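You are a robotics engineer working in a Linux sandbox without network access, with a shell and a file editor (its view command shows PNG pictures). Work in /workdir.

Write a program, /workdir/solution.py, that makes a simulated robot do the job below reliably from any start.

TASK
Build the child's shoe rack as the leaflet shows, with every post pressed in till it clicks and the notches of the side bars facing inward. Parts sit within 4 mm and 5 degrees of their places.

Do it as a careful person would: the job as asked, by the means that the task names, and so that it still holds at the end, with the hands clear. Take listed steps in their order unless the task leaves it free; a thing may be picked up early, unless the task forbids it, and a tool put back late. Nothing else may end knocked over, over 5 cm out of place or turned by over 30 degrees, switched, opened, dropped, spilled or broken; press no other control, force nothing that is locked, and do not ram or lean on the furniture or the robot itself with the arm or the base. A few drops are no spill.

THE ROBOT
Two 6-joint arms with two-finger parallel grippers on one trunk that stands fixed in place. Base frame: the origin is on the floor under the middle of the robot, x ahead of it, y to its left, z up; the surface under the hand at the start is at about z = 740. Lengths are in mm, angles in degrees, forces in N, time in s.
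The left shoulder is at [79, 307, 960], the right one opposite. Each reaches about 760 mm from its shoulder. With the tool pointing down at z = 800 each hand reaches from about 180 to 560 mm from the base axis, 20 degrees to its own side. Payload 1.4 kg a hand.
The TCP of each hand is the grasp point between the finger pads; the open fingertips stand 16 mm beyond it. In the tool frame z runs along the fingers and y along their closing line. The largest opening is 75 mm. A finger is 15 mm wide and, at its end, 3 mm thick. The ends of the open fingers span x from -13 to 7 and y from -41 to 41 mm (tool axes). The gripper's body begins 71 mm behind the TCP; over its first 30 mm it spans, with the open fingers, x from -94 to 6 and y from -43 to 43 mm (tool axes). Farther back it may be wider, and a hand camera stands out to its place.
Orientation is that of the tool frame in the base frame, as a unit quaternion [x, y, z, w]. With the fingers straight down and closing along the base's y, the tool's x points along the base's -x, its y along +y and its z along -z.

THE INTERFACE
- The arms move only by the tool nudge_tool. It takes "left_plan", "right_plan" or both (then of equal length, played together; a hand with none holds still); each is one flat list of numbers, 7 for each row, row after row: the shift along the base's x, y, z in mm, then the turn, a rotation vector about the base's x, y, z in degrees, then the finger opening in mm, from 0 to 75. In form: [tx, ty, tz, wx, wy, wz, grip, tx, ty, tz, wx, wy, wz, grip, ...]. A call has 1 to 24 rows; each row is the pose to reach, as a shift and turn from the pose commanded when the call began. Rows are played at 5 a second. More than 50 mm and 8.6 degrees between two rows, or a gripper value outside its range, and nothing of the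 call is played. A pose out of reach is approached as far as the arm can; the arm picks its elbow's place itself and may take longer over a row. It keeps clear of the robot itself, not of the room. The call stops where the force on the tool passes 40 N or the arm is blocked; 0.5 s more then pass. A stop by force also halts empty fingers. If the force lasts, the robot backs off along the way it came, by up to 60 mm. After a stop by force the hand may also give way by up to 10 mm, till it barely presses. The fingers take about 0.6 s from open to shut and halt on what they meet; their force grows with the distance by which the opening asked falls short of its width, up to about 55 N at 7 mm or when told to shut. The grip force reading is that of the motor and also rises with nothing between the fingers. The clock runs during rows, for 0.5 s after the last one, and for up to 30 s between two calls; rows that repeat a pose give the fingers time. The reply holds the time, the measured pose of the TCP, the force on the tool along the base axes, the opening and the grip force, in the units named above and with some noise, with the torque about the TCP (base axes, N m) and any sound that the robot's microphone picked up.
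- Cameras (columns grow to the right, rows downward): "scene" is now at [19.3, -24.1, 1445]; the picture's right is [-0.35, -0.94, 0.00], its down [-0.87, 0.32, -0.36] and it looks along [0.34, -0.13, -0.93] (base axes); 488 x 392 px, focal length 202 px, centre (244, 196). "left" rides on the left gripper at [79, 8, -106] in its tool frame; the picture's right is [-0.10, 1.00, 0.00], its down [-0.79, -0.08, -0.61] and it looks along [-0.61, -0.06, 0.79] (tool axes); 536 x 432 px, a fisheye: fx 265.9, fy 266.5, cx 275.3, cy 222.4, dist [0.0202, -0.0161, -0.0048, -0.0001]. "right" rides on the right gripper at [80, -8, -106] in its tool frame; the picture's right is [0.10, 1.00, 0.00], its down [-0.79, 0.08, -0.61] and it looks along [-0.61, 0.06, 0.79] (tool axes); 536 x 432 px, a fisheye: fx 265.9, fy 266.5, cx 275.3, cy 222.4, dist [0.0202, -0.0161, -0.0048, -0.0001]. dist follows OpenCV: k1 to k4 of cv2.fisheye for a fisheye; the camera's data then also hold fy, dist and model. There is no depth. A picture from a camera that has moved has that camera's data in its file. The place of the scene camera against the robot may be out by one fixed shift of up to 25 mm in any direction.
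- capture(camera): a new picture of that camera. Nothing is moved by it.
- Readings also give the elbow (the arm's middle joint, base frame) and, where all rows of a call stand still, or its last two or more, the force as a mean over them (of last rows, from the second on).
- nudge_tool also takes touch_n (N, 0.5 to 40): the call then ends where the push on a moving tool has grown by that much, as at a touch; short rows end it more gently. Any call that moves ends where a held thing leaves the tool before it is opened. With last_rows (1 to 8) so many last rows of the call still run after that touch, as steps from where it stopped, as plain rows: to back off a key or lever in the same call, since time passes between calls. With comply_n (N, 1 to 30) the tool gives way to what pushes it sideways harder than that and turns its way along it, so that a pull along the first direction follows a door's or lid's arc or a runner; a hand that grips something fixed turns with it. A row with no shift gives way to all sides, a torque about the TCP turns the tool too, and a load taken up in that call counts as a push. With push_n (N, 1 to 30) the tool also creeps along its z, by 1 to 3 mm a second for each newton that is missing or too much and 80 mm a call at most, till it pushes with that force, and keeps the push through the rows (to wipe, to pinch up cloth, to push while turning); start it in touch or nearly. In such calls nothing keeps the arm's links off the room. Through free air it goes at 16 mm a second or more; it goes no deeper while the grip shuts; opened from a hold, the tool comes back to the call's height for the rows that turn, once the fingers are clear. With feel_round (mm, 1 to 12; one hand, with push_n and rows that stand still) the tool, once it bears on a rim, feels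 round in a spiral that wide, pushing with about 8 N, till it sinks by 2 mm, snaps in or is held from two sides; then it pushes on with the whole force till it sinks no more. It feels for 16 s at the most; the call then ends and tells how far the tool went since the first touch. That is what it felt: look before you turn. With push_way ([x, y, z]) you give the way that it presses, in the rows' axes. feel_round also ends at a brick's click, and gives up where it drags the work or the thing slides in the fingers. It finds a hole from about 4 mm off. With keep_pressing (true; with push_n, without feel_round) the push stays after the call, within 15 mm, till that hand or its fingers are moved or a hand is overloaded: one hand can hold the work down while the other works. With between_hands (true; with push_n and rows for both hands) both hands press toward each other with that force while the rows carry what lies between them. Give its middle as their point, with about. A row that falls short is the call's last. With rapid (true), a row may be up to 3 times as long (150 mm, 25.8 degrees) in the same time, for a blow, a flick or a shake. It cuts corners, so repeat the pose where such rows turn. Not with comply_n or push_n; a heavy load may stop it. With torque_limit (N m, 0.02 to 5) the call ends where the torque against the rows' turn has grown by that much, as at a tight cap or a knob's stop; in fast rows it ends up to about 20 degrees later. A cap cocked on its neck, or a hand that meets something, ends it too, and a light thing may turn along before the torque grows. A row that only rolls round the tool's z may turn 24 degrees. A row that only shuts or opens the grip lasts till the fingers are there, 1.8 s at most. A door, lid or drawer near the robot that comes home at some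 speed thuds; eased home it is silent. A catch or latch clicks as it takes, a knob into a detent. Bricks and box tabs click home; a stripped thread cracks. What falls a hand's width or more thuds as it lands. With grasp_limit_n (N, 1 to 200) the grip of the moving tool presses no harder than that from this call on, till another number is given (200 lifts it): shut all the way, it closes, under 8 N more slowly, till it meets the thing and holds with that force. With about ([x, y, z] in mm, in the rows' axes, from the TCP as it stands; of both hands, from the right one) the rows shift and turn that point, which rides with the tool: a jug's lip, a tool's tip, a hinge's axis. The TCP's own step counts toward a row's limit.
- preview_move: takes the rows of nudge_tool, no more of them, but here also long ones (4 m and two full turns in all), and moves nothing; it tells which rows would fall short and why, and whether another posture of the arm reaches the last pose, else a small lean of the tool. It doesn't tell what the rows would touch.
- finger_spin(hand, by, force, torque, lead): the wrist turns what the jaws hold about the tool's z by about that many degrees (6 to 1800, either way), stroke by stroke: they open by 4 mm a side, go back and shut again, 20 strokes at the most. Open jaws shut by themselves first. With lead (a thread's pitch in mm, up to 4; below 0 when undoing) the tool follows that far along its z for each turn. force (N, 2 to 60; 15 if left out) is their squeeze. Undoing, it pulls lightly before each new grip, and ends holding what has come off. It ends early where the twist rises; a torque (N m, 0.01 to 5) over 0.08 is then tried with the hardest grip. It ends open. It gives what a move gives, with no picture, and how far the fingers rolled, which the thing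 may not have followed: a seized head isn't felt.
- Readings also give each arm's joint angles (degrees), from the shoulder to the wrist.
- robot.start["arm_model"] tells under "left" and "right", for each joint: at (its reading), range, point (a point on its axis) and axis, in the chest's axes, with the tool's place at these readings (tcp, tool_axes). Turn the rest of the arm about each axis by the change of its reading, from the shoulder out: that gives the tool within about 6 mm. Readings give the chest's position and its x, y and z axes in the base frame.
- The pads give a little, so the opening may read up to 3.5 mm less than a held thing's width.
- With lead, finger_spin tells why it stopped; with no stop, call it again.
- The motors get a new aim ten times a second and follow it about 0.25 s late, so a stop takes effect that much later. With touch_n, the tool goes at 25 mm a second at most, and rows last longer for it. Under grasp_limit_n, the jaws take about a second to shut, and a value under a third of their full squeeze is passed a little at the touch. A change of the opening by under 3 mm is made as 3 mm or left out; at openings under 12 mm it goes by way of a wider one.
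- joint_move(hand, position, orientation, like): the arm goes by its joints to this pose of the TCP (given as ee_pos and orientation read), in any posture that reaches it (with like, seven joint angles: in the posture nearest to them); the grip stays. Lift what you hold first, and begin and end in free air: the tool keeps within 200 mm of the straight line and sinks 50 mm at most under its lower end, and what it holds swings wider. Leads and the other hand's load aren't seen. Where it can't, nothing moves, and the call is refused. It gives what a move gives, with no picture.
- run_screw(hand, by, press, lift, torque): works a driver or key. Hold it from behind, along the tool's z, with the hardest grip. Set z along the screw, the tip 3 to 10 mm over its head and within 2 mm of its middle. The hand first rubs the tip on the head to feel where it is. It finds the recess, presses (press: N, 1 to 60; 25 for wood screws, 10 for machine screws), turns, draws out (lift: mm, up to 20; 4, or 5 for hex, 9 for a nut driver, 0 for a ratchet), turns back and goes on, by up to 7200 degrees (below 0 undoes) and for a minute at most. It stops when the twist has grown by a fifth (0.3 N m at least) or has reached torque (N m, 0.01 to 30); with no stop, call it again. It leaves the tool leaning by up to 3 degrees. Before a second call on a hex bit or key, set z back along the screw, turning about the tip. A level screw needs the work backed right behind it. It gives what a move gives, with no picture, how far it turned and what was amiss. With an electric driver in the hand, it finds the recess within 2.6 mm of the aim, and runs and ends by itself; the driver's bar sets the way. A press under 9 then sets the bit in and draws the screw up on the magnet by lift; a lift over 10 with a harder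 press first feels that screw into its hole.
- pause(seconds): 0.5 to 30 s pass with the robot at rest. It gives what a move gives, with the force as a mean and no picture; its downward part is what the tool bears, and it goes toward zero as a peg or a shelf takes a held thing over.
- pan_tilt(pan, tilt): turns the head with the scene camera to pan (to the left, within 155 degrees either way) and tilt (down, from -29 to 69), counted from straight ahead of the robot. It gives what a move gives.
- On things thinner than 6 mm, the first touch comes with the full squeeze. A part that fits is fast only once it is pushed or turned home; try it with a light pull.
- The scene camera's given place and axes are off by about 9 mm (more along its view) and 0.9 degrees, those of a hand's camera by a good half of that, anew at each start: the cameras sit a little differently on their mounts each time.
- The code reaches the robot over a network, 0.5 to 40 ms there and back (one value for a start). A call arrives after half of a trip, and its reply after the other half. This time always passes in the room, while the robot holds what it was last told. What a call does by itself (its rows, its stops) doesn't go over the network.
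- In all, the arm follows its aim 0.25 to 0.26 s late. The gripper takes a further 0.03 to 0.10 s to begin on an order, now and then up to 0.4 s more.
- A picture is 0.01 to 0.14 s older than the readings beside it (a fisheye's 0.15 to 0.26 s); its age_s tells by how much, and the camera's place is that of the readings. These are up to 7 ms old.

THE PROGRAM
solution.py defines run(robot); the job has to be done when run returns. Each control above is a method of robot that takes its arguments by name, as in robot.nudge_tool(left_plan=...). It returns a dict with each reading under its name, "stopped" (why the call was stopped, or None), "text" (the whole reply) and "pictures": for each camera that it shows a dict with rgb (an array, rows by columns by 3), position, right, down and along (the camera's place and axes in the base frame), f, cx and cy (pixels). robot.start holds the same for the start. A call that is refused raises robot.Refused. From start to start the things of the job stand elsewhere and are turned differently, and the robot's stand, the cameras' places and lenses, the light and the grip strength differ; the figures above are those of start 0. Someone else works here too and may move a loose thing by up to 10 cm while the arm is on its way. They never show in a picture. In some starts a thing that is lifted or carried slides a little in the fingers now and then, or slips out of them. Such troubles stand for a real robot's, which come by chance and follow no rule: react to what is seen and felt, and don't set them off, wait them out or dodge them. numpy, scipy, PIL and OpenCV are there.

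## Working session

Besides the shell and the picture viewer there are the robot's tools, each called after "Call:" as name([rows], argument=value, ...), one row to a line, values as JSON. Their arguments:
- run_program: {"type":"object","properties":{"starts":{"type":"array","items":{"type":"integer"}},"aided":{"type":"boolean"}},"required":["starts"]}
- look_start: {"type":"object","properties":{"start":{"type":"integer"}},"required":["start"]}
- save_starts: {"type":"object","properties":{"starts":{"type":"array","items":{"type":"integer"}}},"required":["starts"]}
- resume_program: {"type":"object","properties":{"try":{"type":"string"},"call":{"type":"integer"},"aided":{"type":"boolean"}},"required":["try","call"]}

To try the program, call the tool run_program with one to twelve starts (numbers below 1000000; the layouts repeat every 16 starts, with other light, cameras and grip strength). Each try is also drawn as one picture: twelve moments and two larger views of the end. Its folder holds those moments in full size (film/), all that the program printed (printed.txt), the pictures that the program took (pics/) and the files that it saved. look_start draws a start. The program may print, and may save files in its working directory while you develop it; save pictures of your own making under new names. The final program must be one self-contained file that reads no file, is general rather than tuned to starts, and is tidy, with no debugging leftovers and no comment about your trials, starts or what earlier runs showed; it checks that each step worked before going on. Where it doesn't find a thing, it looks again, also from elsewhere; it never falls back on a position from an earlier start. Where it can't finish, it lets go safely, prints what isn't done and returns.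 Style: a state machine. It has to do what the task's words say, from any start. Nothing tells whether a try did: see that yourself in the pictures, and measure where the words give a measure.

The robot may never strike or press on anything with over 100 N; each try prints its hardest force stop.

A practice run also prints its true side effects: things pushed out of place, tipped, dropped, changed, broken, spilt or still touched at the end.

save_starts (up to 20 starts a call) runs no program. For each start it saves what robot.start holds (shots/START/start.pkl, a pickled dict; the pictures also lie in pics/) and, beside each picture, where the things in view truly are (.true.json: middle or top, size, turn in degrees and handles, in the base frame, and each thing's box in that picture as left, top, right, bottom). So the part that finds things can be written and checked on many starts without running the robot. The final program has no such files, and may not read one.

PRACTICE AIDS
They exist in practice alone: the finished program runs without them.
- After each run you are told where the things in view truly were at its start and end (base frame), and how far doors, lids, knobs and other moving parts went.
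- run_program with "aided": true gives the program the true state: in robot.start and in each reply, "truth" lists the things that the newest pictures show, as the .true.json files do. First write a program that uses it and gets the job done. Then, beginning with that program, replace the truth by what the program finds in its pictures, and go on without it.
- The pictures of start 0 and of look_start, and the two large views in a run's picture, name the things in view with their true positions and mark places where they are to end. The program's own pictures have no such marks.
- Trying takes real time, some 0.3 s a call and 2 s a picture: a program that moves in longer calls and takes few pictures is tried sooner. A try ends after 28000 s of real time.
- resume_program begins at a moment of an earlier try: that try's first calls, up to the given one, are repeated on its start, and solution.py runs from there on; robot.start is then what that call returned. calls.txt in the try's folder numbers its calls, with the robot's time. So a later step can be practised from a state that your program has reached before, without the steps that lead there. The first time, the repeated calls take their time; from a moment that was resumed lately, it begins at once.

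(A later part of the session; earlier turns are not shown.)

```bash
cd /workdir && cat > dev/x.py <<'E'
from ed import sub
sub('src/d_sight.py',
'''            whole = fit and fit.count > 30 and view.shows(apply(fit.pose, kind.ends)).all()
            if whole and not self.taken(thing, inv(back) @ fit.pose):
''','''            if fit and fit.count > 30 and self.is_whole(view, kind, fit.pose) and not self.taken(thing, inv(back) @ fit.pose):
''',
'''    @staticmethod
    def slide(view, X):''','''    @staticmethod
    def is_whole(view, kind, X):
        """Whether both ends of a find are in view; and for a post, that it isn't a stretch of something longer."""
        if kind is POST:
            hue = sample(view.signal(kind.colour), view.pixels(apply(X, np.outer([-72, -46, 46, 72], UP))))[:, 0]
            if np.abs(np.diff(hue))[::2].min() < 0.15:
                return False
        return view.shows(apply(X, kind.ends)).all()

    @staticmethod
    def slide(view, X):''',
'''        """Looks for missing posts or rails in the free places of their store."""
''','''        """Looks for missing posts or rails in the free places of their store. A post seen there is not lying about."""
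''',
'''            part = next((t for t in self.belief.of(kind) if t.pose is None), None)
''','''            astray = [t for t in self.belief.of(kind) if t.pose is None or kind is POST and not (t.base or t.hand)]
            part = min(astray, key=lambda t: t.pose is not None, default=None)
''')
sub('src/h_job.py',
'''            if thing.misses >= (3 if thing.seen else 1) and thing.kind.width and not (thing.built or thing.hand):
''','''            patience = 1 if thing.kind is RAIL and not thing.seen else 3
            if thing.misses >= patience and thing.kind.width and not (thing.built or thing.hand):
''',
'''        if arm.width < part.kind.width - 7:
            self.let_go(move, way)
            if part.built:
                self.write_off(part)
''','''        if arm.width < part.kind.width - 3.6:
            self.let_go(move, way)
            if not part.hand:
                self.write_off(part)
''')
E
(cd dev && python x.py); python dev/t96.py 25.5 3 98,517 | tr ' ' '\n' | grep -v ":-$" | tr '\n' ' ' & python dev/t96.py 25.6 9 20,390 | tr ' ' '\n' | grep -v ":-$" | tr '\n' ' '; wait
```

```text
Traceback (most recent call last):
  File "/workdir/dev/t96.py", line 9, in <module>
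    v=job.sight.view(h,p); job.sight.follow_known(v); job.sight.discover(v,(job.room.window-480,job.room.window+10))
                                                      ~~~~~~~~~~~~~~~~~~^^^^^^^^^^^^^^^^^^^^^^^^^^^^^^^^^^^^^^^^^^^^
  File "/workdir/dev/lib.py", line 1233, in discover
    finds = [self.locate(view, missing[0], *place) for place in places]
             ~~~~~~~~~~~^^^^^^^^^^^^^^^^^^^^^^^^^^
  File "/workdir/dev/lib.py", line 1187, in locate
    if fit and fit.count > 30 and self.is_whole(view, kind, fit.pose) and not self.taken(thing, inv(back) @ fit.pose):
                                  ~~~~~~~~~~~~~^^^^^^^^^^^^^^^^^^^^^^
  File "/workdir/dev/lib.py", line 1197, in is_whole
    hue = sample(view.signal(kind.colour), view.pixels(apply(X, np.outer([-72, -46, 46, 72], UP))))[:, 0]
          ~~~~~~~~~~~~~~~~~~~~~~~~~~~~~~~~~~~~~~~~~~~~~~~~~~~~~~~~~~~~~~~~~~~~~~~~~~~~~~~~~~~~~~~~~^^^^^^
IndexError: too many indices for array: array is 1-dimensional, but 2 were indexed
Traceback (most recent call last):
  File "/workdir/dev/t96.py", line 9, in <module>
    v=job.sight.view(h,p); job.sight.follow_known(v); job.sight.discover(v,(job.room.window-480,job.room.window+10))
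                                                      ~~~~~~~~~~~~~~~~~~^^^^^^^^^^^^^^^^^^^^^^^^^^^^^^^^^^^^^^^^^^^^
  File "/workdir/dev/lib.py", line 1233, in discover
    finds = [self.locate(view, missing[0], *place) for place in places]
             ~~~~~~~~~~~^^^^^^^^^^^^^^^^^^^^^^^^^^
  File "/workdir/dev/lib.py", line 1187, in locate
    if fit and fit.count > 30 and self.is_whole(view, kind, fit.pose) and not self.taken(thing, inv(back) @ fit.pose):
                                  ~~~~~~~~~~~~~^^^^^^^^^^^^^^^^^^^^^^
  File "/workdir/dev/lib.py", line 1197, in is_whole
    hue = sample(view.signal(kind.colour), view.pixels(apply(X, np.outer([-72, -46, 46, 72], UP))))[:, 0]
          ~~~~~~~~~~~~~~~~~~~~~~~~~~~~~~~~~~~~~~~~~~~~~~~~~~~~~~~~~~~~~~~~~~~~~~~~~~~~~~~~~~~~~~~~~^^^^^^
IndexError: too many indices for array: array is 1-dimensional, but 2 were indexed
```

```bash
cd /workdir && sed -i 's/UP))))\[:, 0\]$/UP))))/' src/d_sight.py && (python dev/t96.py 25.5 3 98,517 | tr ' ' '\n' | grep -v ":-$" | tr '\n' ' ' & sleep 2; python dev/t96.py 25.6 9 20,390 | tr ' ' '\n' | grep -v ":-$" | tr '\n' ' '; wait); echo; cat > dev/t98.py <<'E'
from common import *
# how often a dropped bar can be brought home: t98 run:state ...
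def bench(run,n,count,seed=0):
    job=snap(run,n,'choose'); b=job.belief; pl=job.planner; pl.whim=0; pl.shunned=[]
    if not hasattr(Planner,'DARING'): pl.daring=8
    seats=next(left for left in ([s for s in step if not s.done] for step in job.steps) if left); kind=seats[0].kind
    part=job.loose(kind)[0]; rng=np.random.default_rng(seed+n); out=[]
    while len(out)<count:
        lo,hi=job.room.low,job.room.high; k=len(out)%2 and rng.integers(1,3) if kind in BARS else 0
        T=at(*rng.uniform(lo,hi),TABLE)@turn('z',rng.uniform(0,360))@kind.rests[k]; balls=moved_balls(T,kind.balls)
        if job.room.distance(balls+[0,0,14,0],[part]).min()<1 or not np.all((balls[:,:2]>lo-15)&(balls[:,:2]<hi+15)): continue
        if norm(apply(inv(b.shelf.pose),T[:3,3])[:2]/[170,90])<1: continue
        b.put(part,T,SEATED); seat=seats[rng.integers(len(seats))]; t0=time.process_time(); m=pl.pick([part],[seat])[0][1]; t0=time.process_time()-t0
        out.append((k>0,m.cost,pl.easiest(part,'pick').cost,t0,*T[:2,3]))
    return out
if __name__=='__main__':
    R=np.array([x for a in sys.argv[2:] for x in bench(a.split(':')[0],int(a.split(':')[1]),int(sys.argv[1]))])
    for k in (0,1):
        r=R[R[:,0]==k]
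        if len(r): print('lying' if k else 'upright',len(r),'pickable %.2f (<10: %.2f)'%(np.isfinite(r[:,2]).mean(),(r[:,2]<10).mean()),'planned %.2f'%np.isfinite(r[:,1]).mean(),'cost quartiles',np.percentile(r[:,1].clip(max=99),[25,50,75,90]).round(1),'time %.1f max %.1f'%(r[:,3].mean(),r[:,3].max()),'\n  failed at',r[np.isinf(r[:,1])][:,[4,5,2]].round().tolist())
E
for s in 1 2 3 4 7 8 9 12; do echo -n "25.$s: "; grep -B1 "pick: .* bar" runs/025_start$s/trace.txt | grep -o "^#[0-9]* \(pick: .* bar\)" | awk '{printf "%s %s%s, ",$1,substr($3,1,1),substr($4,1,1)}'; echo; done
```

```text
102:[299, 336, 748]5 222:[299, 326, 749]174 233:[299, 329, 748]176 400:[290, 336, 747]3 407:[289, 335, 748]4 
25.1: #202 lm, #233 rm, #247 rm, #516 lt, #548 rt, 
25.2: #164 lm, #196 rm, #260 rm, #268 rm, #598 rt, #631 lt, 
25.3: #188 rm, #226 lm, #493 rt, #532 lt, #552 lt, 
25.4: #166 lm, #198 rm, #214 rm, #233 rm, #541 lt, #572 rt, 
25.7: #198 rm, #231 lm, #504 rt, #538 lt, 
25.8: #178 rm, #211 lm, #507 lt, #540 rt, 
25.9: #166 lm, #197 rm, #214 rm, #516 lt, #537 rt, 
25.12: #175 lm, #206 rm, 
```

```bash
cd /workdir && cat > dev/bb.sh <<'E'
python dev/t98.py ${1:-8} 25.1:202 25.2:164 25.3:188 25.7:198 25.8:178 25.12:175 > /tmp/a.txt 2>&1 &
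sleep 3; python dev/t98.py ${1:-8} 25.1:516 25.3:493 25.4:541 25.7:504 25.8:507 25.9:516 > /tmp/b.txt 2>&1; wait; echo middle; cat /tmp/a.txt; echo top; cat /tmp/b.txt
E
time bash dev/bb.sh 8 | cut -c1-330
```

```text
middle
upright 24 pickable 1.00 (<10: 1.00) planned 1.00 cost quartiles [ 5.8  8.1  9.8 13.3] time 0.9 max 1.7 
  failed at []
lying 24 pickable 0.83 (<10: 0.67) planned 0.50 cost quartiles [33.2 83.6 99.  99. ] time 0.8 max 1.0 
  failed at [[510.0, 132.0, inf], [555.0, 114.0, inf], [419.0, 507.0, 4.0], [324.0, 509.0, 5.0], [472.0, 415.0, 4.0], [530.0, 437.0, 5.0], [403.0, 536.0, 21.0], [338.0, 565.0, 8.0], [529.0, 158.0, inf], [344.0, 235.0, 3.0], [290.0, -153.0, inf], [340.0, 517.0, 22.0]]
top
upright 24 pickable 1.00 (<10: 0.92) planned 1.00 cost quartiles [ 6.9  9.8 11.7 24.5] time 2.2 max 4.7 
  failed at []
lying 24 pickable 0.92 (<10: 0.83) planned 0.50 cost quartiles [32.3 72.2 99.  99. ] time 1.3 max 1.5 
  failed at [[299.0, 468.0, 4.0], [360.0, 579.0, 3.0], [312.0, 562.0, 3.0], [354.0, -19.0, 3.0], [407.0, 297.0, 3.0], [631.0, 61.0, inf], [368.0, 477.0, 3.0], [376.0, 246.0, 4.0], [468.0, 533.0, 23.0], [299.0, 149.0, inf], [335.0, 558.0, 3.0], [376.0, 470.0, 3.0]]
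real	1m28.373s
user	2m5.484s
sys	0m4.641s
```

```bash
cd /workdir && cat > dev/x.py <<'E'
from ed import sub
sub('src/g_plan.py',
'''BAR_GRASPS += bar_grasps(46, [(along, tilt, roll, 9, 2) for along, tilt in ((-50, 35), (50, -20), (-50, 0)) for roll in (-90, 90, 180)])
''','''BAR_GRASPS += bar_grasps(44, [(along, tilt, roll, 10, 2) for roll in (-90, 90) for along, tilt in
                              ((-48, 45), (-48, 25), (-48, 0), (-21, 35), (0, 50), (21, 35), (21, -15), (48, -20))])
''',
'''    RELAY, CHEAP = {"hand_over": 3.0, "set_down": 4.0}, 4.5
''','''    HAND_OVER = {POST: 3.0, RAIL: 3.0, MIDDLE_BAR: 8.0, TOP_BAR: 8.0}
    SET_DOWN, CHEAP, SQUEEZE = 4.0, 4.5, 8.0
''',
'''        self.random, self.shunned = np.random.default_rng(2), []
        self.whim = self.daring = 0.0
''','''        self.random, self.shunned, self.whim = np.random.default_rng(2), [], 0.0
''',
'''np.where(gap > -self.daring, (np.maximum(12 - gap, 0) / 6) ** 2 + 10 * (gap < 0), np.inf)''',
'''np.where(gap > -self.SQUEEZE, (np.maximum(12 - gap, 0) / 6) ** 2 + (gap < 0) * (15 - 3 * gap), np.inf)''',
('    def options(self','    def spots(self'),
'''    def options(self, hand, part, grasps, places, purpose, used=True):
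        """For each place of a part and each grasp: the cost and pose of the hand, a rod being turned as suits best."""
        spins = SPINS if part.kind.round else SPINS[:1]
        T = np.array(places)[:, None, None] @ spins @ np.array([g.pose for g in grasps])[:, None]
        cost, openings = np.full(T.shape[:3], np.inf), np.array([g.opening for g in grasps])
        for opening in set(openings):
            some = (openings == opening) & used
            cost[:, some] = self.rate(hand, T[:, some].reshape(-1, 4, 4), opening, purpose, part).reshape(cost[:, some].shape)
        return cost.min(2), np.take_along_axis(T, cost.argmin(2)[:, :, None, None, None], 2)[:, :, 0]

    def stations(self, kind):
        """Poses in the air at which a part may go from hand to hand."""
        level = aligned(kind.axis, np.array([0, 1.0, 0])) @ at(*-kind.shape.ball[:3])
        if kind.round:
            return [at(x, 0, z) @ turn("z", yaw + end) @ level
                    for x, z in ((300, 1080), (380, 1060), (350, 1150)) for yaw in (0, -25, 25) for end in (0, 180)]
        draws = np.random.default_rng(round(10 * self.whim)).uniform([290, -50, 1060, 0, -1, 0], [420, 50, 1170, 360, 1, 360], (400, 6))
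        return [at(x, y, z) @ turn("z", yaw) @ turn("x", np.arcsin(rise) / DEG) @ turn("y", roll) @ level
                for x, y, z, yaw, rise, roll in draws]

''',
('    def relays(self','    def seatings(self'),
'''    def relays(self, part, grasps, value, wanted, spots, stations):
        """Lowers the value of each grasp where a spot on the table, or the other hand at a station, helps.

        Returns the first moves of these ways, and the cost of going on from each spot.
        Of the awkward grasps, only the wanted ones are followed up.
        """
        moves, onward, price = {}, np.zeros(0), np.array([g.cost for g in grasps])
        apart = self.apart(part.kind, grasps) if len(stations) else None
        used = {hand: wanted[hand] | (price < 1) | (value[hand] < 3) | part.kind.round for hand in HANDS}
        air, table = ({hand: self.options(hand, part, grasps, places, purpose, used[hand]) for hand in HANDS if len(places)}
                      for places, purpose in ((stations, "meet"), (spots, "pick")))
        for _, hand in itertools.product(range(3), HANDS):
            other = OTHER[hand]
            if table:
                onward = np.min([(table[h][0] + price + value[h]).min(1) for h in HANDS], 0)
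                total = table[hand][0] + onward[:, None] + self.SET_DOWN
                for g in np.flatnonzero(total.min(0) < value[hand]):
                    s = total[:, g].argmin()
                    value[hand][g] = total[s, g]
                    moves[hand, g] = Move(total[s, g], "set_down", hand, part, spots[s], table[hand][1][s, g], grasps[g].opening)
            for g in np.flatnonzero(used[hand]) if air else ():
                total = air[hand][0][:, g, None] + apart[g] + air[other][0] + price + value[other] + self.HAND_OVER[part.kind]
                s, k = np.unravel_index(total.argmin(), total.shape)
                if total[s, k] < value[hand][g]:
                    T, value[hand][g] = air[hand][1][s, g], total[s, k]
                    place = T @ inv(grasps[g].pose)
                    partner = Move(0, "meet", other, part, place, air[other][1][s, k], grasps[k].opening + 10)
                    moves[hand, g] = Move(total[s, k], "hand_over", hand, part, place, T, grasps[g].opening + 10, partner)
        return moves, onward

    def helps(self, part):
        """Ever more help for a part, each with the cost above which it is worth weighing: spots, and stations."""
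        spots = self.spots(part)
        if len(spots):
            yield self.CHEAP, spots, ()
        yield 12 if len(spots) else self.CHEAP, spots, self.stations(part.kind)

''',
('        for with_help in (False, True):','        return sorted(plans'),
'''
        def share_out():
            totals = np.array([[costs[h] + value[hand] for h, hand in enumerate(HANDS)] for value in values])
            for s, p in zip(*linear_sum_assignment(totals.min((1, 3)).clip(max=100))):
                h, g = np.unravel_index(totals[s, :, p].argmin(), totals[s, :, p].shape)
                T = picks[HANDS[h]][p][1][0, g]
                yield seats[s], Move(totals[s, h, p, g], "pick", HANDS[h], parts[p], parts[p].pose, T, grasps[g].opening)
        plans = list(share_out())
        for worth, *places in self.helps(parts[0]):
            if max(move.cost for _, move in plans) > worth:
                for value in values:
                    self.relays(parts[0], grasps, value, wanted, *places)
                plans = list(share_out())
''',
'''        if value[part.hand][0] > self.CHEAP:
            wanted = {hand: np.arange(len(grasps)) < (hand == part.hand) for hand in HANDS}
            moves.update(self.relays(part, grasps, value, wanted, self.spots(part))[0])
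''','''        wanted = {hand: np.arange(len(grasps)) < (hand == part.hand) for hand in HANDS}
        for worth, *places in self.helps(part):
            if value[part.hand][0] > worth:
                moves.update(self.relays(part, grasps, value, wanted, *places)[0])
''',
'''dict.fromkeys(HANDS, False), spots)[1]''','''dict.fromkeys(HANDS, False), spots, ())[1]''',
'''self.RELAY["set_down"]''','''self.SET_DOWN''')
sub('src/h_job.py','''        self.planner.whim, self.planner.daring = 0.7 * min(self.seat.troubles, 3), max(self.seat.troubles - 2, 0)
''','''        self.planner.whim = 0.7 * min(self.seat.troubles, 3) + 0.1 * self.seat.troubles
''')
E
(cd dev && python x.py); sed -i "s/if not hasattr(Planner,'DARING'): pl.daring=8//" dev/t98.py; time bash dev/bb.sh 8 | cut -c1-330
```

```text
middle
upright 24 pickable 1.00 (<10: 1.00) planned 1.00 cost quartiles [ 5.8  7.8 10.5 14.8] time 0.8 max 2.4 
  failed at []
lying 24 pickable 0.88 (<10: 0.75) planned 0.71 cost quartiles [17.6 28.3 99.  99. ] time 1.2 max 1.6 
  failed at [[510.0, 132.0, inf], [555.0, 114.0, inf], [422.0, 365.0, 3.0], [422.0, 254.0, 3.0], [306.0, 430.0, 3.0], [290.0, -153.0, inf], [340.0, 517.0, 30.0]]
top
upright 24 pickable 1.00 (<10: 0.92) planned 1.00 cost quartiles [ 6.9  9.8 11.6 39. ] time 1.9 max 3.9 
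  failed at []
lying 24 pickable 0.96 (<10: 0.92) planned 0.92 cost quartiles [16.1 23.2 28.5 61.6] time 1.9 max 2.7 
  failed at [[360.0, 579.0, 3.0], [299.0, 149.0, inf]]
real	1m38.851s
user	2m17.301s
sys	0m4.842s
```

```bash
cd /workdir && cat > dev/x.py <<'E'
from ed import sub
sub('src/g_plan.py',
'''        Of the awkward grasps, only the wanted ones are followed up.
''','''        Without stations, only the handy grasps and the wanted ones are followed up.
''',
'''(price < 1) | (value[hand] < 3) | part.kind.round for hand in HANDS}''','''(price < 1) | bool(len(stations)) for hand in HANDS}''',
'''            for g in np.flatnonzero(used[hand]) if air else ():''','''            for g in range(len(grasps)) if air else ():''')
E
(cd dev && python x.py); time bash dev/bb.sh 8 | cut -c1-330
```

```text
middle
upright 24 pickable 1.00 (<10: 1.00) planned 1.00 cost quartiles [ 5.8  8.1 10.8 14.8] time 0.9 max 3.5 
  failed at []
lying 24 pickable 0.88 (<10: 0.75) planned 0.88 cost quartiles [17.6 25.6 35.9 86.2] time 2.7 max 4.0 
  failed at [[510.0, 132.0, inf], [555.0, 114.0, inf], [290.0, -153.0, inf]]
top
upright 24 pickable 1.00 (<10: 0.92) planned 1.00 cost quartiles [ 6.9  9.8 12.  18.5] time 3.2 max 8.9 
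  failed at []
lying 24 pickable 0.96 (<10: 0.92) planned 0.96 cost quartiles [16.1 22.2 26.4 31.6] time 5.9 max 8.0 
  failed at [[299.0, 149.0, inf]]
real	3m35.852s
user	4m52.577s
sys	0m15.018s
```

```bash
cd /workdir && n=$(grep -n "fell short" runs/025_start12/trace.txt | head -1 | cut -d: -f1); sed -n "$((n-12)),$((n+6))p" runs/025_start12/trace.txt | cut -c1-420; grep -h "would meet\|out of reach" runs/02[2-5]*/trace.txt | cut -c1-250 | head; grep -c "was blocked" runs/02[2-5]*/printed.txt | awk -F: '{s+=$2} END{print s}'
```

```text
    look #435 right 0.2s known 21 mi11:76/125 sh0:53/38 to14:91/45 po1:81/36 po7:62/84 po3:86/39 po5:99/60 po9:85/62 po10:95/71 | shelf [-4.5 -5.9 -0.5]; post [  0.3  -5.4 147.1]
       misfit [  0.6   1.3 -25.2] unsure 0.79
      #436 t=664 left 8 rows [258.9 185.5 992.1] F [ 2.1 -1.2  1.8] w 14.8 stops so far: 1
       hovered [ -0.3  -0.9 -25.1]
      #437 t=665 left 5 rows [258.6 184.5 975.8] F [ 2.1 -0.2  2.4] w 14.8 stops so far: 1
       height 8.9
      #438 t=666 left 3 rows [258.8 184.7 968.2] F [ 1.4 -1.5  3.2] w 14.8 stops so far: 1
       height 1.5
#438 secure: upper near left post 
     press 16
      #439 t=668 left 6 rows [255.9 186.6 962.7] F [ 0.3 -1.9 16.3] w 14.8 heard: snap | stops so far: 1
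      #440 t=669 left 4 rows [256.9 186.4 963.5] F [ 0.6  0.1 13.8] w 14.8 left hand out of reach, approached as far as the arm can: row 1 (row 1: the arm would meet the other arm; short by 6.0 mm and 1.0 degrees) | stops so far: 1
  TROUBLE a move fell short
#440 recover: upper near left post 
      #441 t=669 left 5 rows [257.  186.3 963.6] F [-0.1  0.  13. ] w 14.8 left hand out of reach, approached as far as the arm can: row 1 (row 1: the arm would meet the other arm; short by 16.0 mm and 1.0 degrees) | stops so far: 1
#441 choose: upper near left post 
#441 review: upper near left post 
      #443 t=672 right 9 rows [268.  -96.6 960.2] F [2.9 2.1 1.7] w 74.5 stops so far: 1
    look #444 right 0.3s known 21 sh0:85/270 mi12:30/79 to13:75/137 mi11:18/17 ra2:94/33 po1:93/15 po6:66/50 po4:61/30 po3:61/33 po8:94/44 po5:80/24 | shelf [-2.6 -6.8 -0.5]; post [ -0.8  -3.7 119.6]
      #366 t=578 right 2 rows [365.1   6.8 888.1] F [ 0.8  0.4 -0.1] w 29.8 right hand out of reach, approached as far as the arm can: row 1 (row 1: the arm can't take that pose from this posture; short by 0.0 mm and 3.0 degrees) | stops so far: 2
      PREVIEW right hand would fall short: row 9, 10, 12, 13, 14, 15, 16, 17, 18 (row 9: the arm would meet the robot's body; short by 5.0 mm and 0.0 degrees; no clear posture reaches the last pose from here; it does with the tool turned by [-12.0, 5
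      PREVIEW right hand would fall short: row 12, 14, 15, 16, 17, 18 (row 12: the arm would meet the robot's body; short by 3.0 mm and 0.0 degrees; no clear posture reaches the last pose from here; it does with the tool turned by [-12.0, 7.0, 6.0] d
      #598 t=896 right 24 rows [246.1 249.2 832.9] F [1.  0.1 2.1] w 37.7 right hand out of reach, approached as far as the arm can: row 24 (row 24: the arm would meet the robot's body; short by 4.0 mm and 0.0 degrees)
      #440 t=669 left 4 rows [256.9 186.4 963.5] F [ 0.6  0.1 13.8] w 14.8 left hand out of reach, approached as far as the arm can: row 1 (row 1: the arm would meet the other arm; short by 6.0 mm and 1.0 degrees) | stops so far: 1
      #441 t=669 left 5 rows [257.  186.3 963.6] F [-0.1  0.  13. ] w 14.8 left hand out of reach, approached as far as the arm can: row 1 (row 1: the arm would meet the other arm; short by 16.0 mm and 1.0 degrees) | stops so far: 1
      #679 t=1050 right 2 rows [271.3 132.4 765.5] F [-2.3 -1.   3.8] w 35.6 right hand out of reach, approached as far as the arm can: row 1 (row 1: the arm can't take that pose from this posture; short by 0.0 mm and 4.0 degrees) | stops so far: 1, 
24
```

```bash
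cd /workdir && python - <<'E'
import sys; sys.path.insert(0,'dev')
from common import *
j=snap('25.12',438,'secure'); b=j.belief
A,B=(j.room.body(h,b.angles(h),b.opening[h]) for h in HANDS)
d=norm(A[:,None,:3]-B[None,:,:3])-A[:,None,3]-B[None,:,3]; i,k=np.unravel_index(d.argmin(),d.shape)
print(len(A),d.min(),i,k,A[i],B[k])
for h in HANDS: print(h,b.tool(h)[:3,3],b.tool(h)[:3,2],b.tool(h)[:3,0],np.degrees(b.q[h]),b.kin[h].forward(b.q[h])[:3,3])
A,B=(j.room.body(h,b.q[h],b.opening[h]) for h in HANDS); print('by readings',ball_gaps(A,B))
for h in HANDS: print(np.degrees(j.arms[h].aim))
E
grep -n "#42[0-9] \|#43[0-5] " runs/025_start12/trace.txt | grep rows | cut -c1-120; ls runs/025_start12/over | tr '\n' ' ' | grep -o "4[234][0-9].jpg" | tr '\n' ' '
```

```text
81 41.31217120261212 48 42 [ 275.48  148.74 1083.19   25.  ] [ 283.04   73.39 1054.11   14.8 ]
left [256.78 179.52 968.63] [ 0.5  -0.1  -0.86] [-0.85  0.14 -0.51] [ 35.43 -26.42 129.41  49.63 102.98  22.09] [258.9  184.68 968.14]
right [330.73  59.33 995.38] [ 0.41  0.68 -0.61] [-0.31 -0.53 -0.79] [ 52.81   4.72 108.61  11.81  84.1   -4.61] [ 328.09   75.67 1007.2 ]
by readings 27.464897428401784
[ 35.62 -27.01 130.17  48.21 102.42  22.55]
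[ 53.05   5.77 107.79  10.63  83.08  -5.25]
442:      #420 t=641 left 9 rows [448.2 363.2 843.3] F [0.5 0.2 3.1] w 35.9 stops so far: 1
443:      #421 t=642 left 2 rows [448.1 363.4 843.1] F [-1.8 -0.6  4.3] w 14.8 stops so far: 1
444:      #422 t=644 left 6 rows [447.5 362.9 898.8] F [ 1.7  0.1 -2.9] w 14.8 stops so far: 1
447:      #424 t=648 left 18 rows [ 257.7  182.  1012.8] F [ 2.6 -1.4  3.7] w 14.8 stops so far: 1
450:      #428 t=654 right 13 rows [ 327.5   74.  1005. ] F [-2.5 -3.8 -0.4] w 74.5 stops so far: 1
453:      #431 t=657 left 8 rows [258.9 185.5 993.1] F [ 1.7 -0.4  2.5] w 14.8 stops so far: 1
454:      #432 t=659 left 8 rows [258.3 183.9 992.2] F [ 1.4 -1.5  2. ] w 14.8 stops so far: 1
425.jpg 429.jpg 433.jpg 435.jpg 444.jpg 448.jpg 
```

```bash
cd /workdir && cat > dev/x.py <<'E'
from ed import sub
sub('src/f_arm.py',
'''        self.aim, self.creeping = rows[-1], True
        self.P[:6, :6] += spread(0.35, 0.08)
        self.heed(reply)
''','''        short = re.search(r"out of reach[^\\n]*?row (\\d+)", reply["text"])
        self.aim, self.creeping = rows[int(short[1]) - 1 if short else -1], True
        self.P[:6, :6] += spread(10, 2.5) if short else spread(0.35, 0.08)
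        self.heed(reply)
        if short:
            raise Trouble("a move fell short")
''',
'''            if reply["stopped"] and arm is not self:
''','''            if reply["stopped"]:
''',
'''        if reply["stopped"] or "out of reach" in reply["text"]:
            self.restart()
            raise Trouble(reply["stopped"] or "a move fell short")
''','''        if reply["stopped"]:
            raise Trouble(reply["stopped"])
''')
sub('src/g_plan.py','''WIDE), avoid) > 35]''','''WIDE), avoid) > 55]''')
sub('src/h_job.py',
'''            except Trouble as trouble:
                print(f"{self.seat.name}, {state}: {trouble}")
''','''            except Exception as trouble:
                print(f"{self.seat.name}, {state}: {trouble}")
                if state == "finish":
                    return
''',
'''belief.angles(other), WIDE)) < 20''','''belief.angles(other), WIDE)) < 40''',
'''        self.belief.unsettle(move.part)
        self.belief.unsettle(self.belief.shelf, 0.4)
''','''        if seat.tries:
            self.lay_in_jaws(move.part)
        self.belief.unsettle(move.part)
        self.belief.unsettle(self.belief.shelf, 0.4)
''',
'''self.push_on(8) or self.push_on(14)''','''self.push_on(8) or seat.tries > 2 and self.push_on(13)''',
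'''([3, 3, 1] if part.kind is POST else 1)''','''([3, 3, 1] if part.kind is POST else [0.65, 0.65, 1])''',
'''        arm.relax(q)
        self.belief.unsettle(self.belief.shelf, 0.7)
''','''        self.belief.unsettle(self.belief.shelf, 0.7)
        try:
            arm.relax(q)
        except Trouble:
            with contextlib.suppress(Trouble):
                self.reach(OTHER[hand], self.PARKS[OTHER[hand]])
            with contextlib.suppress(Trouble):
                arm.relax(q)
''',
'''            if not part and arm.opening == 0:
                arm.grip(max(36, arm.width + 20))
''','''            if not part and not 0 < arm.opening < arm.width + 6:
                arm.grip(arm.opening or max(36, arm.width + 20))
''')
E
(cd dev && python x.py); grep -n "class Trouble" -A8 src/a_geometry.py; cat dev/fake.py | head -70
```

```text
26:class Trouble(Exception):
27-    """A step did not work; the state machine decides what to try next."""
28-
29-
30-class NoWay(Trouble):
31-    """An arm can't get to a pose; nothing has been touched."""
32-
33-
34-# ---------------------------------------------------------------- geometry
from common import *
import traceback
LAY=pickle.load(open('/workdir/dev/layouts.pkl','rb'))
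class Fake:
    class Refused(Exception): pass
    def __init__(s,n):
        s.start=pickle.load(open(f'/workdir/shots/{n}/start.pkl','rb')); s.k={h:Kinematics(s.start,h) for h in HANDS}
        s.q={h:np.array(s.start[h+'_joint angles'])[JOINTS]*DEG for h in HANDS}; s.cmd={h:s.k[h].forward(s.q[h]) for h in HANDS}; s.w={h:75. for h in HANDS}; s.calls=s.pics=s.rows=0; s.pressing=False; s.worst=(99,); s.rng=np.random.default_rng(n)
    def preview_move(s,**kw): return {'text':'every row is in reach'}
    def capture(s,camera): s.pics+=1; return {'pictures':s.start['pictures']}
    def nudge_tool(s,**kw):
        (k,plan),=kw.items(); h=k[:-5]; rows=np.reshape(plan,(-1,7)); s.calls+=1; s.rows+=len(rows); kin=s.k[h]; arm=s.job.arms[h]; last=s.cmd[h]; b=s.job.belief
        assert len(rows)<=24 and np.isfinite(rows).all()
        noise=s.rng.normal(0,.35,3)
        for r in rows:
            T=pose(expm(r[3:6]*DEG)@s.cmd[h][:3,:3],s.cmd[h][:3,3]+r[:3]+noise); d=between(last,T); last=T
            assert norm(d[:3])<50 and norm(d[3:])<8.6*DEG,d
            a=kin.inverse(T)
            if kin.margin(a)<-0.5 and (np.isnan(a).any() or np.minimum(a-kin.limits[:,0],kin.limits[:,1]-a).min()<0): print('   ROW OUT OF REACH',s.job.state,h,a/DEG); a=np.nan_to_num(a,nan=0)+np.isnan(a)*s.q[h]
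            f=Arm.FRICTION+np.eye(6)[1]*.085*DEG*abs(kin.weight_torque(s.q[h])[1]); a=a-(arm.rest(s.q[h])-arm.middle-s.q[h])
            if not s.pressing: s.q[h]=np.clip(s.q[h],a-f,a+f)
            if s.job.room.low is not None and not s.pressing:
                m=s.job.move; ig=[m.part] if m and not m.part.hand==h else []
                c=s.job.room.clearance(h,s.q[h]+b.joint_error(h,s.q[h],arm.sides),s.w[h],None,ig)
                if c<s.worst[0]: s.worst=(round(float(c)),s.job.state,s.job.seat.name,h)
        s.cmd[h]=last; g=rows[-1,6]
        if g>0: s.w[h]=g
        elif s.w[h]>28:
            p=s.job.move.part; y=np.abs(s.k[h].forward(s.q[h])[:3,1]@b.where(p)[:3,:3]); s.w[h]=(p.kind.width if p.kind.round or y[0]>y[2] else 25)-3
        return s.pause(0)
    def pause(s,seconds):
        r={'text':'','stopped':None}
        for h in HANDS:
            T=s.k[h].forward(s.q[h]); q=np.zeros(7); q[JOINTS]=s.q[h]/DEG
            r.update({h+'_joint angles':q,h+'_ee_pos':T[:3,3],h+'_orientation':Rotation.from_matrix(T[:3,:3]).as_quat(),h+'_grip_width':s.w[h]})
        return r
def run(n,flip=0,verbose=False,prepare=None):
    L=LAY[n]; rb=Fake(n); job=rb.job=Job(rb); b=job.belief; t0=time.time(); log=[]
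    def discover(view,depths):
        if b.shelf.pose is None: b.put(b.shelf,L['shelf'],spread(1,.1))
        elif b.things[1].pose is None:
            for t,k in zip(b.things[1:3],('block','holder')):
                b.put(t,L[k],spread(1,.1)); kind,slots,d=STORES[t.kind]
                for p,x in zip(b.of(kind),slots[::-1]): b.put(p,t.pose@x,d,t)
            for p,x in zip(b.of(RAIL)[::-1],L['loose rails']): b.put(p,x,spread(1,.1))
            for kind,k in((MIDDLE_BAR,'middle'),(TOP_BAR,'top')):
                for i,(p,x) in enumerate(zip(b.of(kind),L[k])): b.put(p,x@turn('z',180*(flip>>i&1)),spread(1,.1))
            if prepare: prepare(job)
    def follow(view,t):
        if t.kind is RAIL and (t.hand or t.built): return
        X=inv(b.camera(view.name))@b.where(t); P,o=job.sight.outline(view,t.kind,X,job.sight.surroundings(view.name,[t]))
        if len(P)<12: return
        uv,nn,mv=view.linearise(X,P,o); J=(nn[:,None]@mv)[:,0]; H=J.T@J*4*min(1,80/len(J)); H=np.linalg.inv(np.eye(6)+H@(spread([.9,.9,.3],.15) if t.kind is RAIL else spread(.2,.15)))@H
        b.observe_thing(view.name,t,Fit(X,H,np.zeros(6),1,len(P))); t.seen+=1
    vote=job.sight.vote_on_rail
    def vote_on_rail(v,*a):
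        r=[.08*(x!=0) for x in vote(v,*a)]; log.append('v%d%d'%(r[0]>0,r[1]>0)); return r
    job.sight.vote_on_rail=vote_on_rail; job.sight.discover=discover; job.sight.follow=follow; job.sight.back_of_table=lambda v:L['wall'][[0,2]]; job.sight.find_fingers=lambda h,v:True
    for a in job.arms.values():
        def press(q,p,f,a=a): rb.pressing=True; Arm.press(a,q,p,f); a.clicks+=1
        def relax(q,a=a): Arm.relax(a,q); rb.pressing=False
        a.press,a.relax=press,relax
    for name in 'survey choose review search pick carry hand_over set_down fit lay secure press check_bar check_rails recover finish'.split():
        def wrap(name=name,f=getattr(job,name)):
            job.state=name; t=time.time(); m=job.move
            if name in('pick','hand_over','set_down','fit','lay'): log.append((m.part.kind.name[0].upper() if name=='pick' else '')+name[0]+m.hand[0]+('%.0f'%m.cost if name in('pick','fit') else ''))
            r=f()
            if verbose: print('  ',job.seat.name,name,'%.1fs'%(time.time()-t),rb.calls,rb.pics,job.move and (job.move.hand,round(job.move.cost,1),job.move.tool[:3,3],job.move.tool[:3,2]))
            return r
        setattr(job,name,wrap)
```

```bash
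cd /workdir && cat mk.sh && wc -l src/*.py && ls runs | tail -15 && (timeout 500 python dev/t75.py 22.6 2>&1 | tail -8)
```

```text
#!/bin/bash
# usage: mk.sh [snapshot to resume from]
cd /workdir
echo "RESUME = '$1'; STATES = 'survey choose review search pick carry hand_over set_down fit lay secure press check_bar check_rails recover finish'.split()" > dev/conf.py
python build.py solution.py dev/snap.py dev/conf.py dev/trace.py $2
   230 src/a_geometry.py
   260 src/b_shapes.py
   221 src/c_belief.py
   606 src/d_sight.py
   145 src/e_room.py
   222 src/f_arm.py
   303 src/g_plan.py
   676 src/h_job.py
  2663 total
024_start6
024_start7
024_start9
025_start0
025_start1
025_start10
025_start12
025_start2
025_start3
025_start4
025_start5
025_start6
025_start7
025_start8
025_start9
22.6 8 l 12 po3:97 po7:87 po8:103 po6:96 po4:100 po5:109 po10:110
22.6 12 l 12 po6:108 po10:104 po5:83
22.6 16 l 13 po6:96 po5:100 po4:97 po10:111 po3:98 po9:97 po8:88 po7:109
22.6 20 r 14 po7:107 po6:96 po10:107
22.6 24 r 21 ra15:107 ra16:108 ra17:100 ra18:106 ra19:111 ra20:105
22.6 28 r 21 ra16:101 ra17:98 ra18:102 ra19:104 ra20:102 ra15:97 po7:104 po5:59 po9:3 po6:106
    m [ 3.5 -7.3 -0.1] e [13.  -5.7 -0. ] e [ 3.6 -3.2 -0. ] ra[-1.2 -5.9  0. ] ra[-2. -6.  0.] ra[-2.8 -6.1  0. ] id[11.6 -6.   0.3] id[ 9.5 -5.8  0.2] ra[-3.6 -6.1  0. ] ra[-4.5 -6.1  0. ] ra[-5.3 -6.1  0.1] po[10.9 -9.7 -0.1] po[ 9.9 -9.7 -0. ] po[ 8.9 -9.8 -0. ] po[ 7.9 -9.8 -0.1] po[ 11.  -10.7  -0. ] misses [0, 0, 0, 0, 0, 0, 0, 0, 0, 1, 0, 0, 0, 0, 0, 0, 0, 0, 0, 0, 0]
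```

```bash
cd /workdir && (timeout 560 python dev/fake.py 0 7 2>&1 | tail -12) & cd /workdir && (timeout 560 python dev/fake.py 4 3 2>&1 | tail -12); wait
```

```text
The rack is built.
L3 73s calls 287 pics 97 rows 2608 worst (-4, 'pick', 'upper middle rail', 'right') Ppl1 fl1 Ppr6 fr1 Ppl0 fl0 Ppl3 fl2 Mpr3 fr0 Mpl3 fl0 Rpr2 lr Rpr2 lr Rpr2 lr v11 v11 v11 v11 v11 v11 Ppl2 fl2 Ppl7 hl fr0 Ppl1 fl0 Ppl7 hl fr0 Tpr5 fr0 Tpl17 sl Tpl2 fl1 Rpr8 lr Rpr7 lr Rpr6 lr v11 v11 v11 v11 v11 v11
MB 485
The rack is built.
L7 75s calls 306 pics 100 rows 2708 worst (-1, 'pick', 'right top bar', 'right') Mpl7 sl Mpl9 sl Ppl0 fl0 Ppl6 fl5 Ppl0 fl0 Ppl1 fl1 Mpl1 fl0 Mpr2 fr0 Rpr3 lr Rpr2 lr Rpr1 lr v11 v11 v11 v11 v11 v11 Tpl7 sl Tpl9 sl Ppl1 fl0 Ppl7 hl fr1 Ppl0 fl0 Ppl3 fl2 Tpl2 fl0 Tpr2 fr0 Rpr8 lr Rpr7 lr Rpr10 lr v11 v11 v11 v11 v11 v11
MB 502
```

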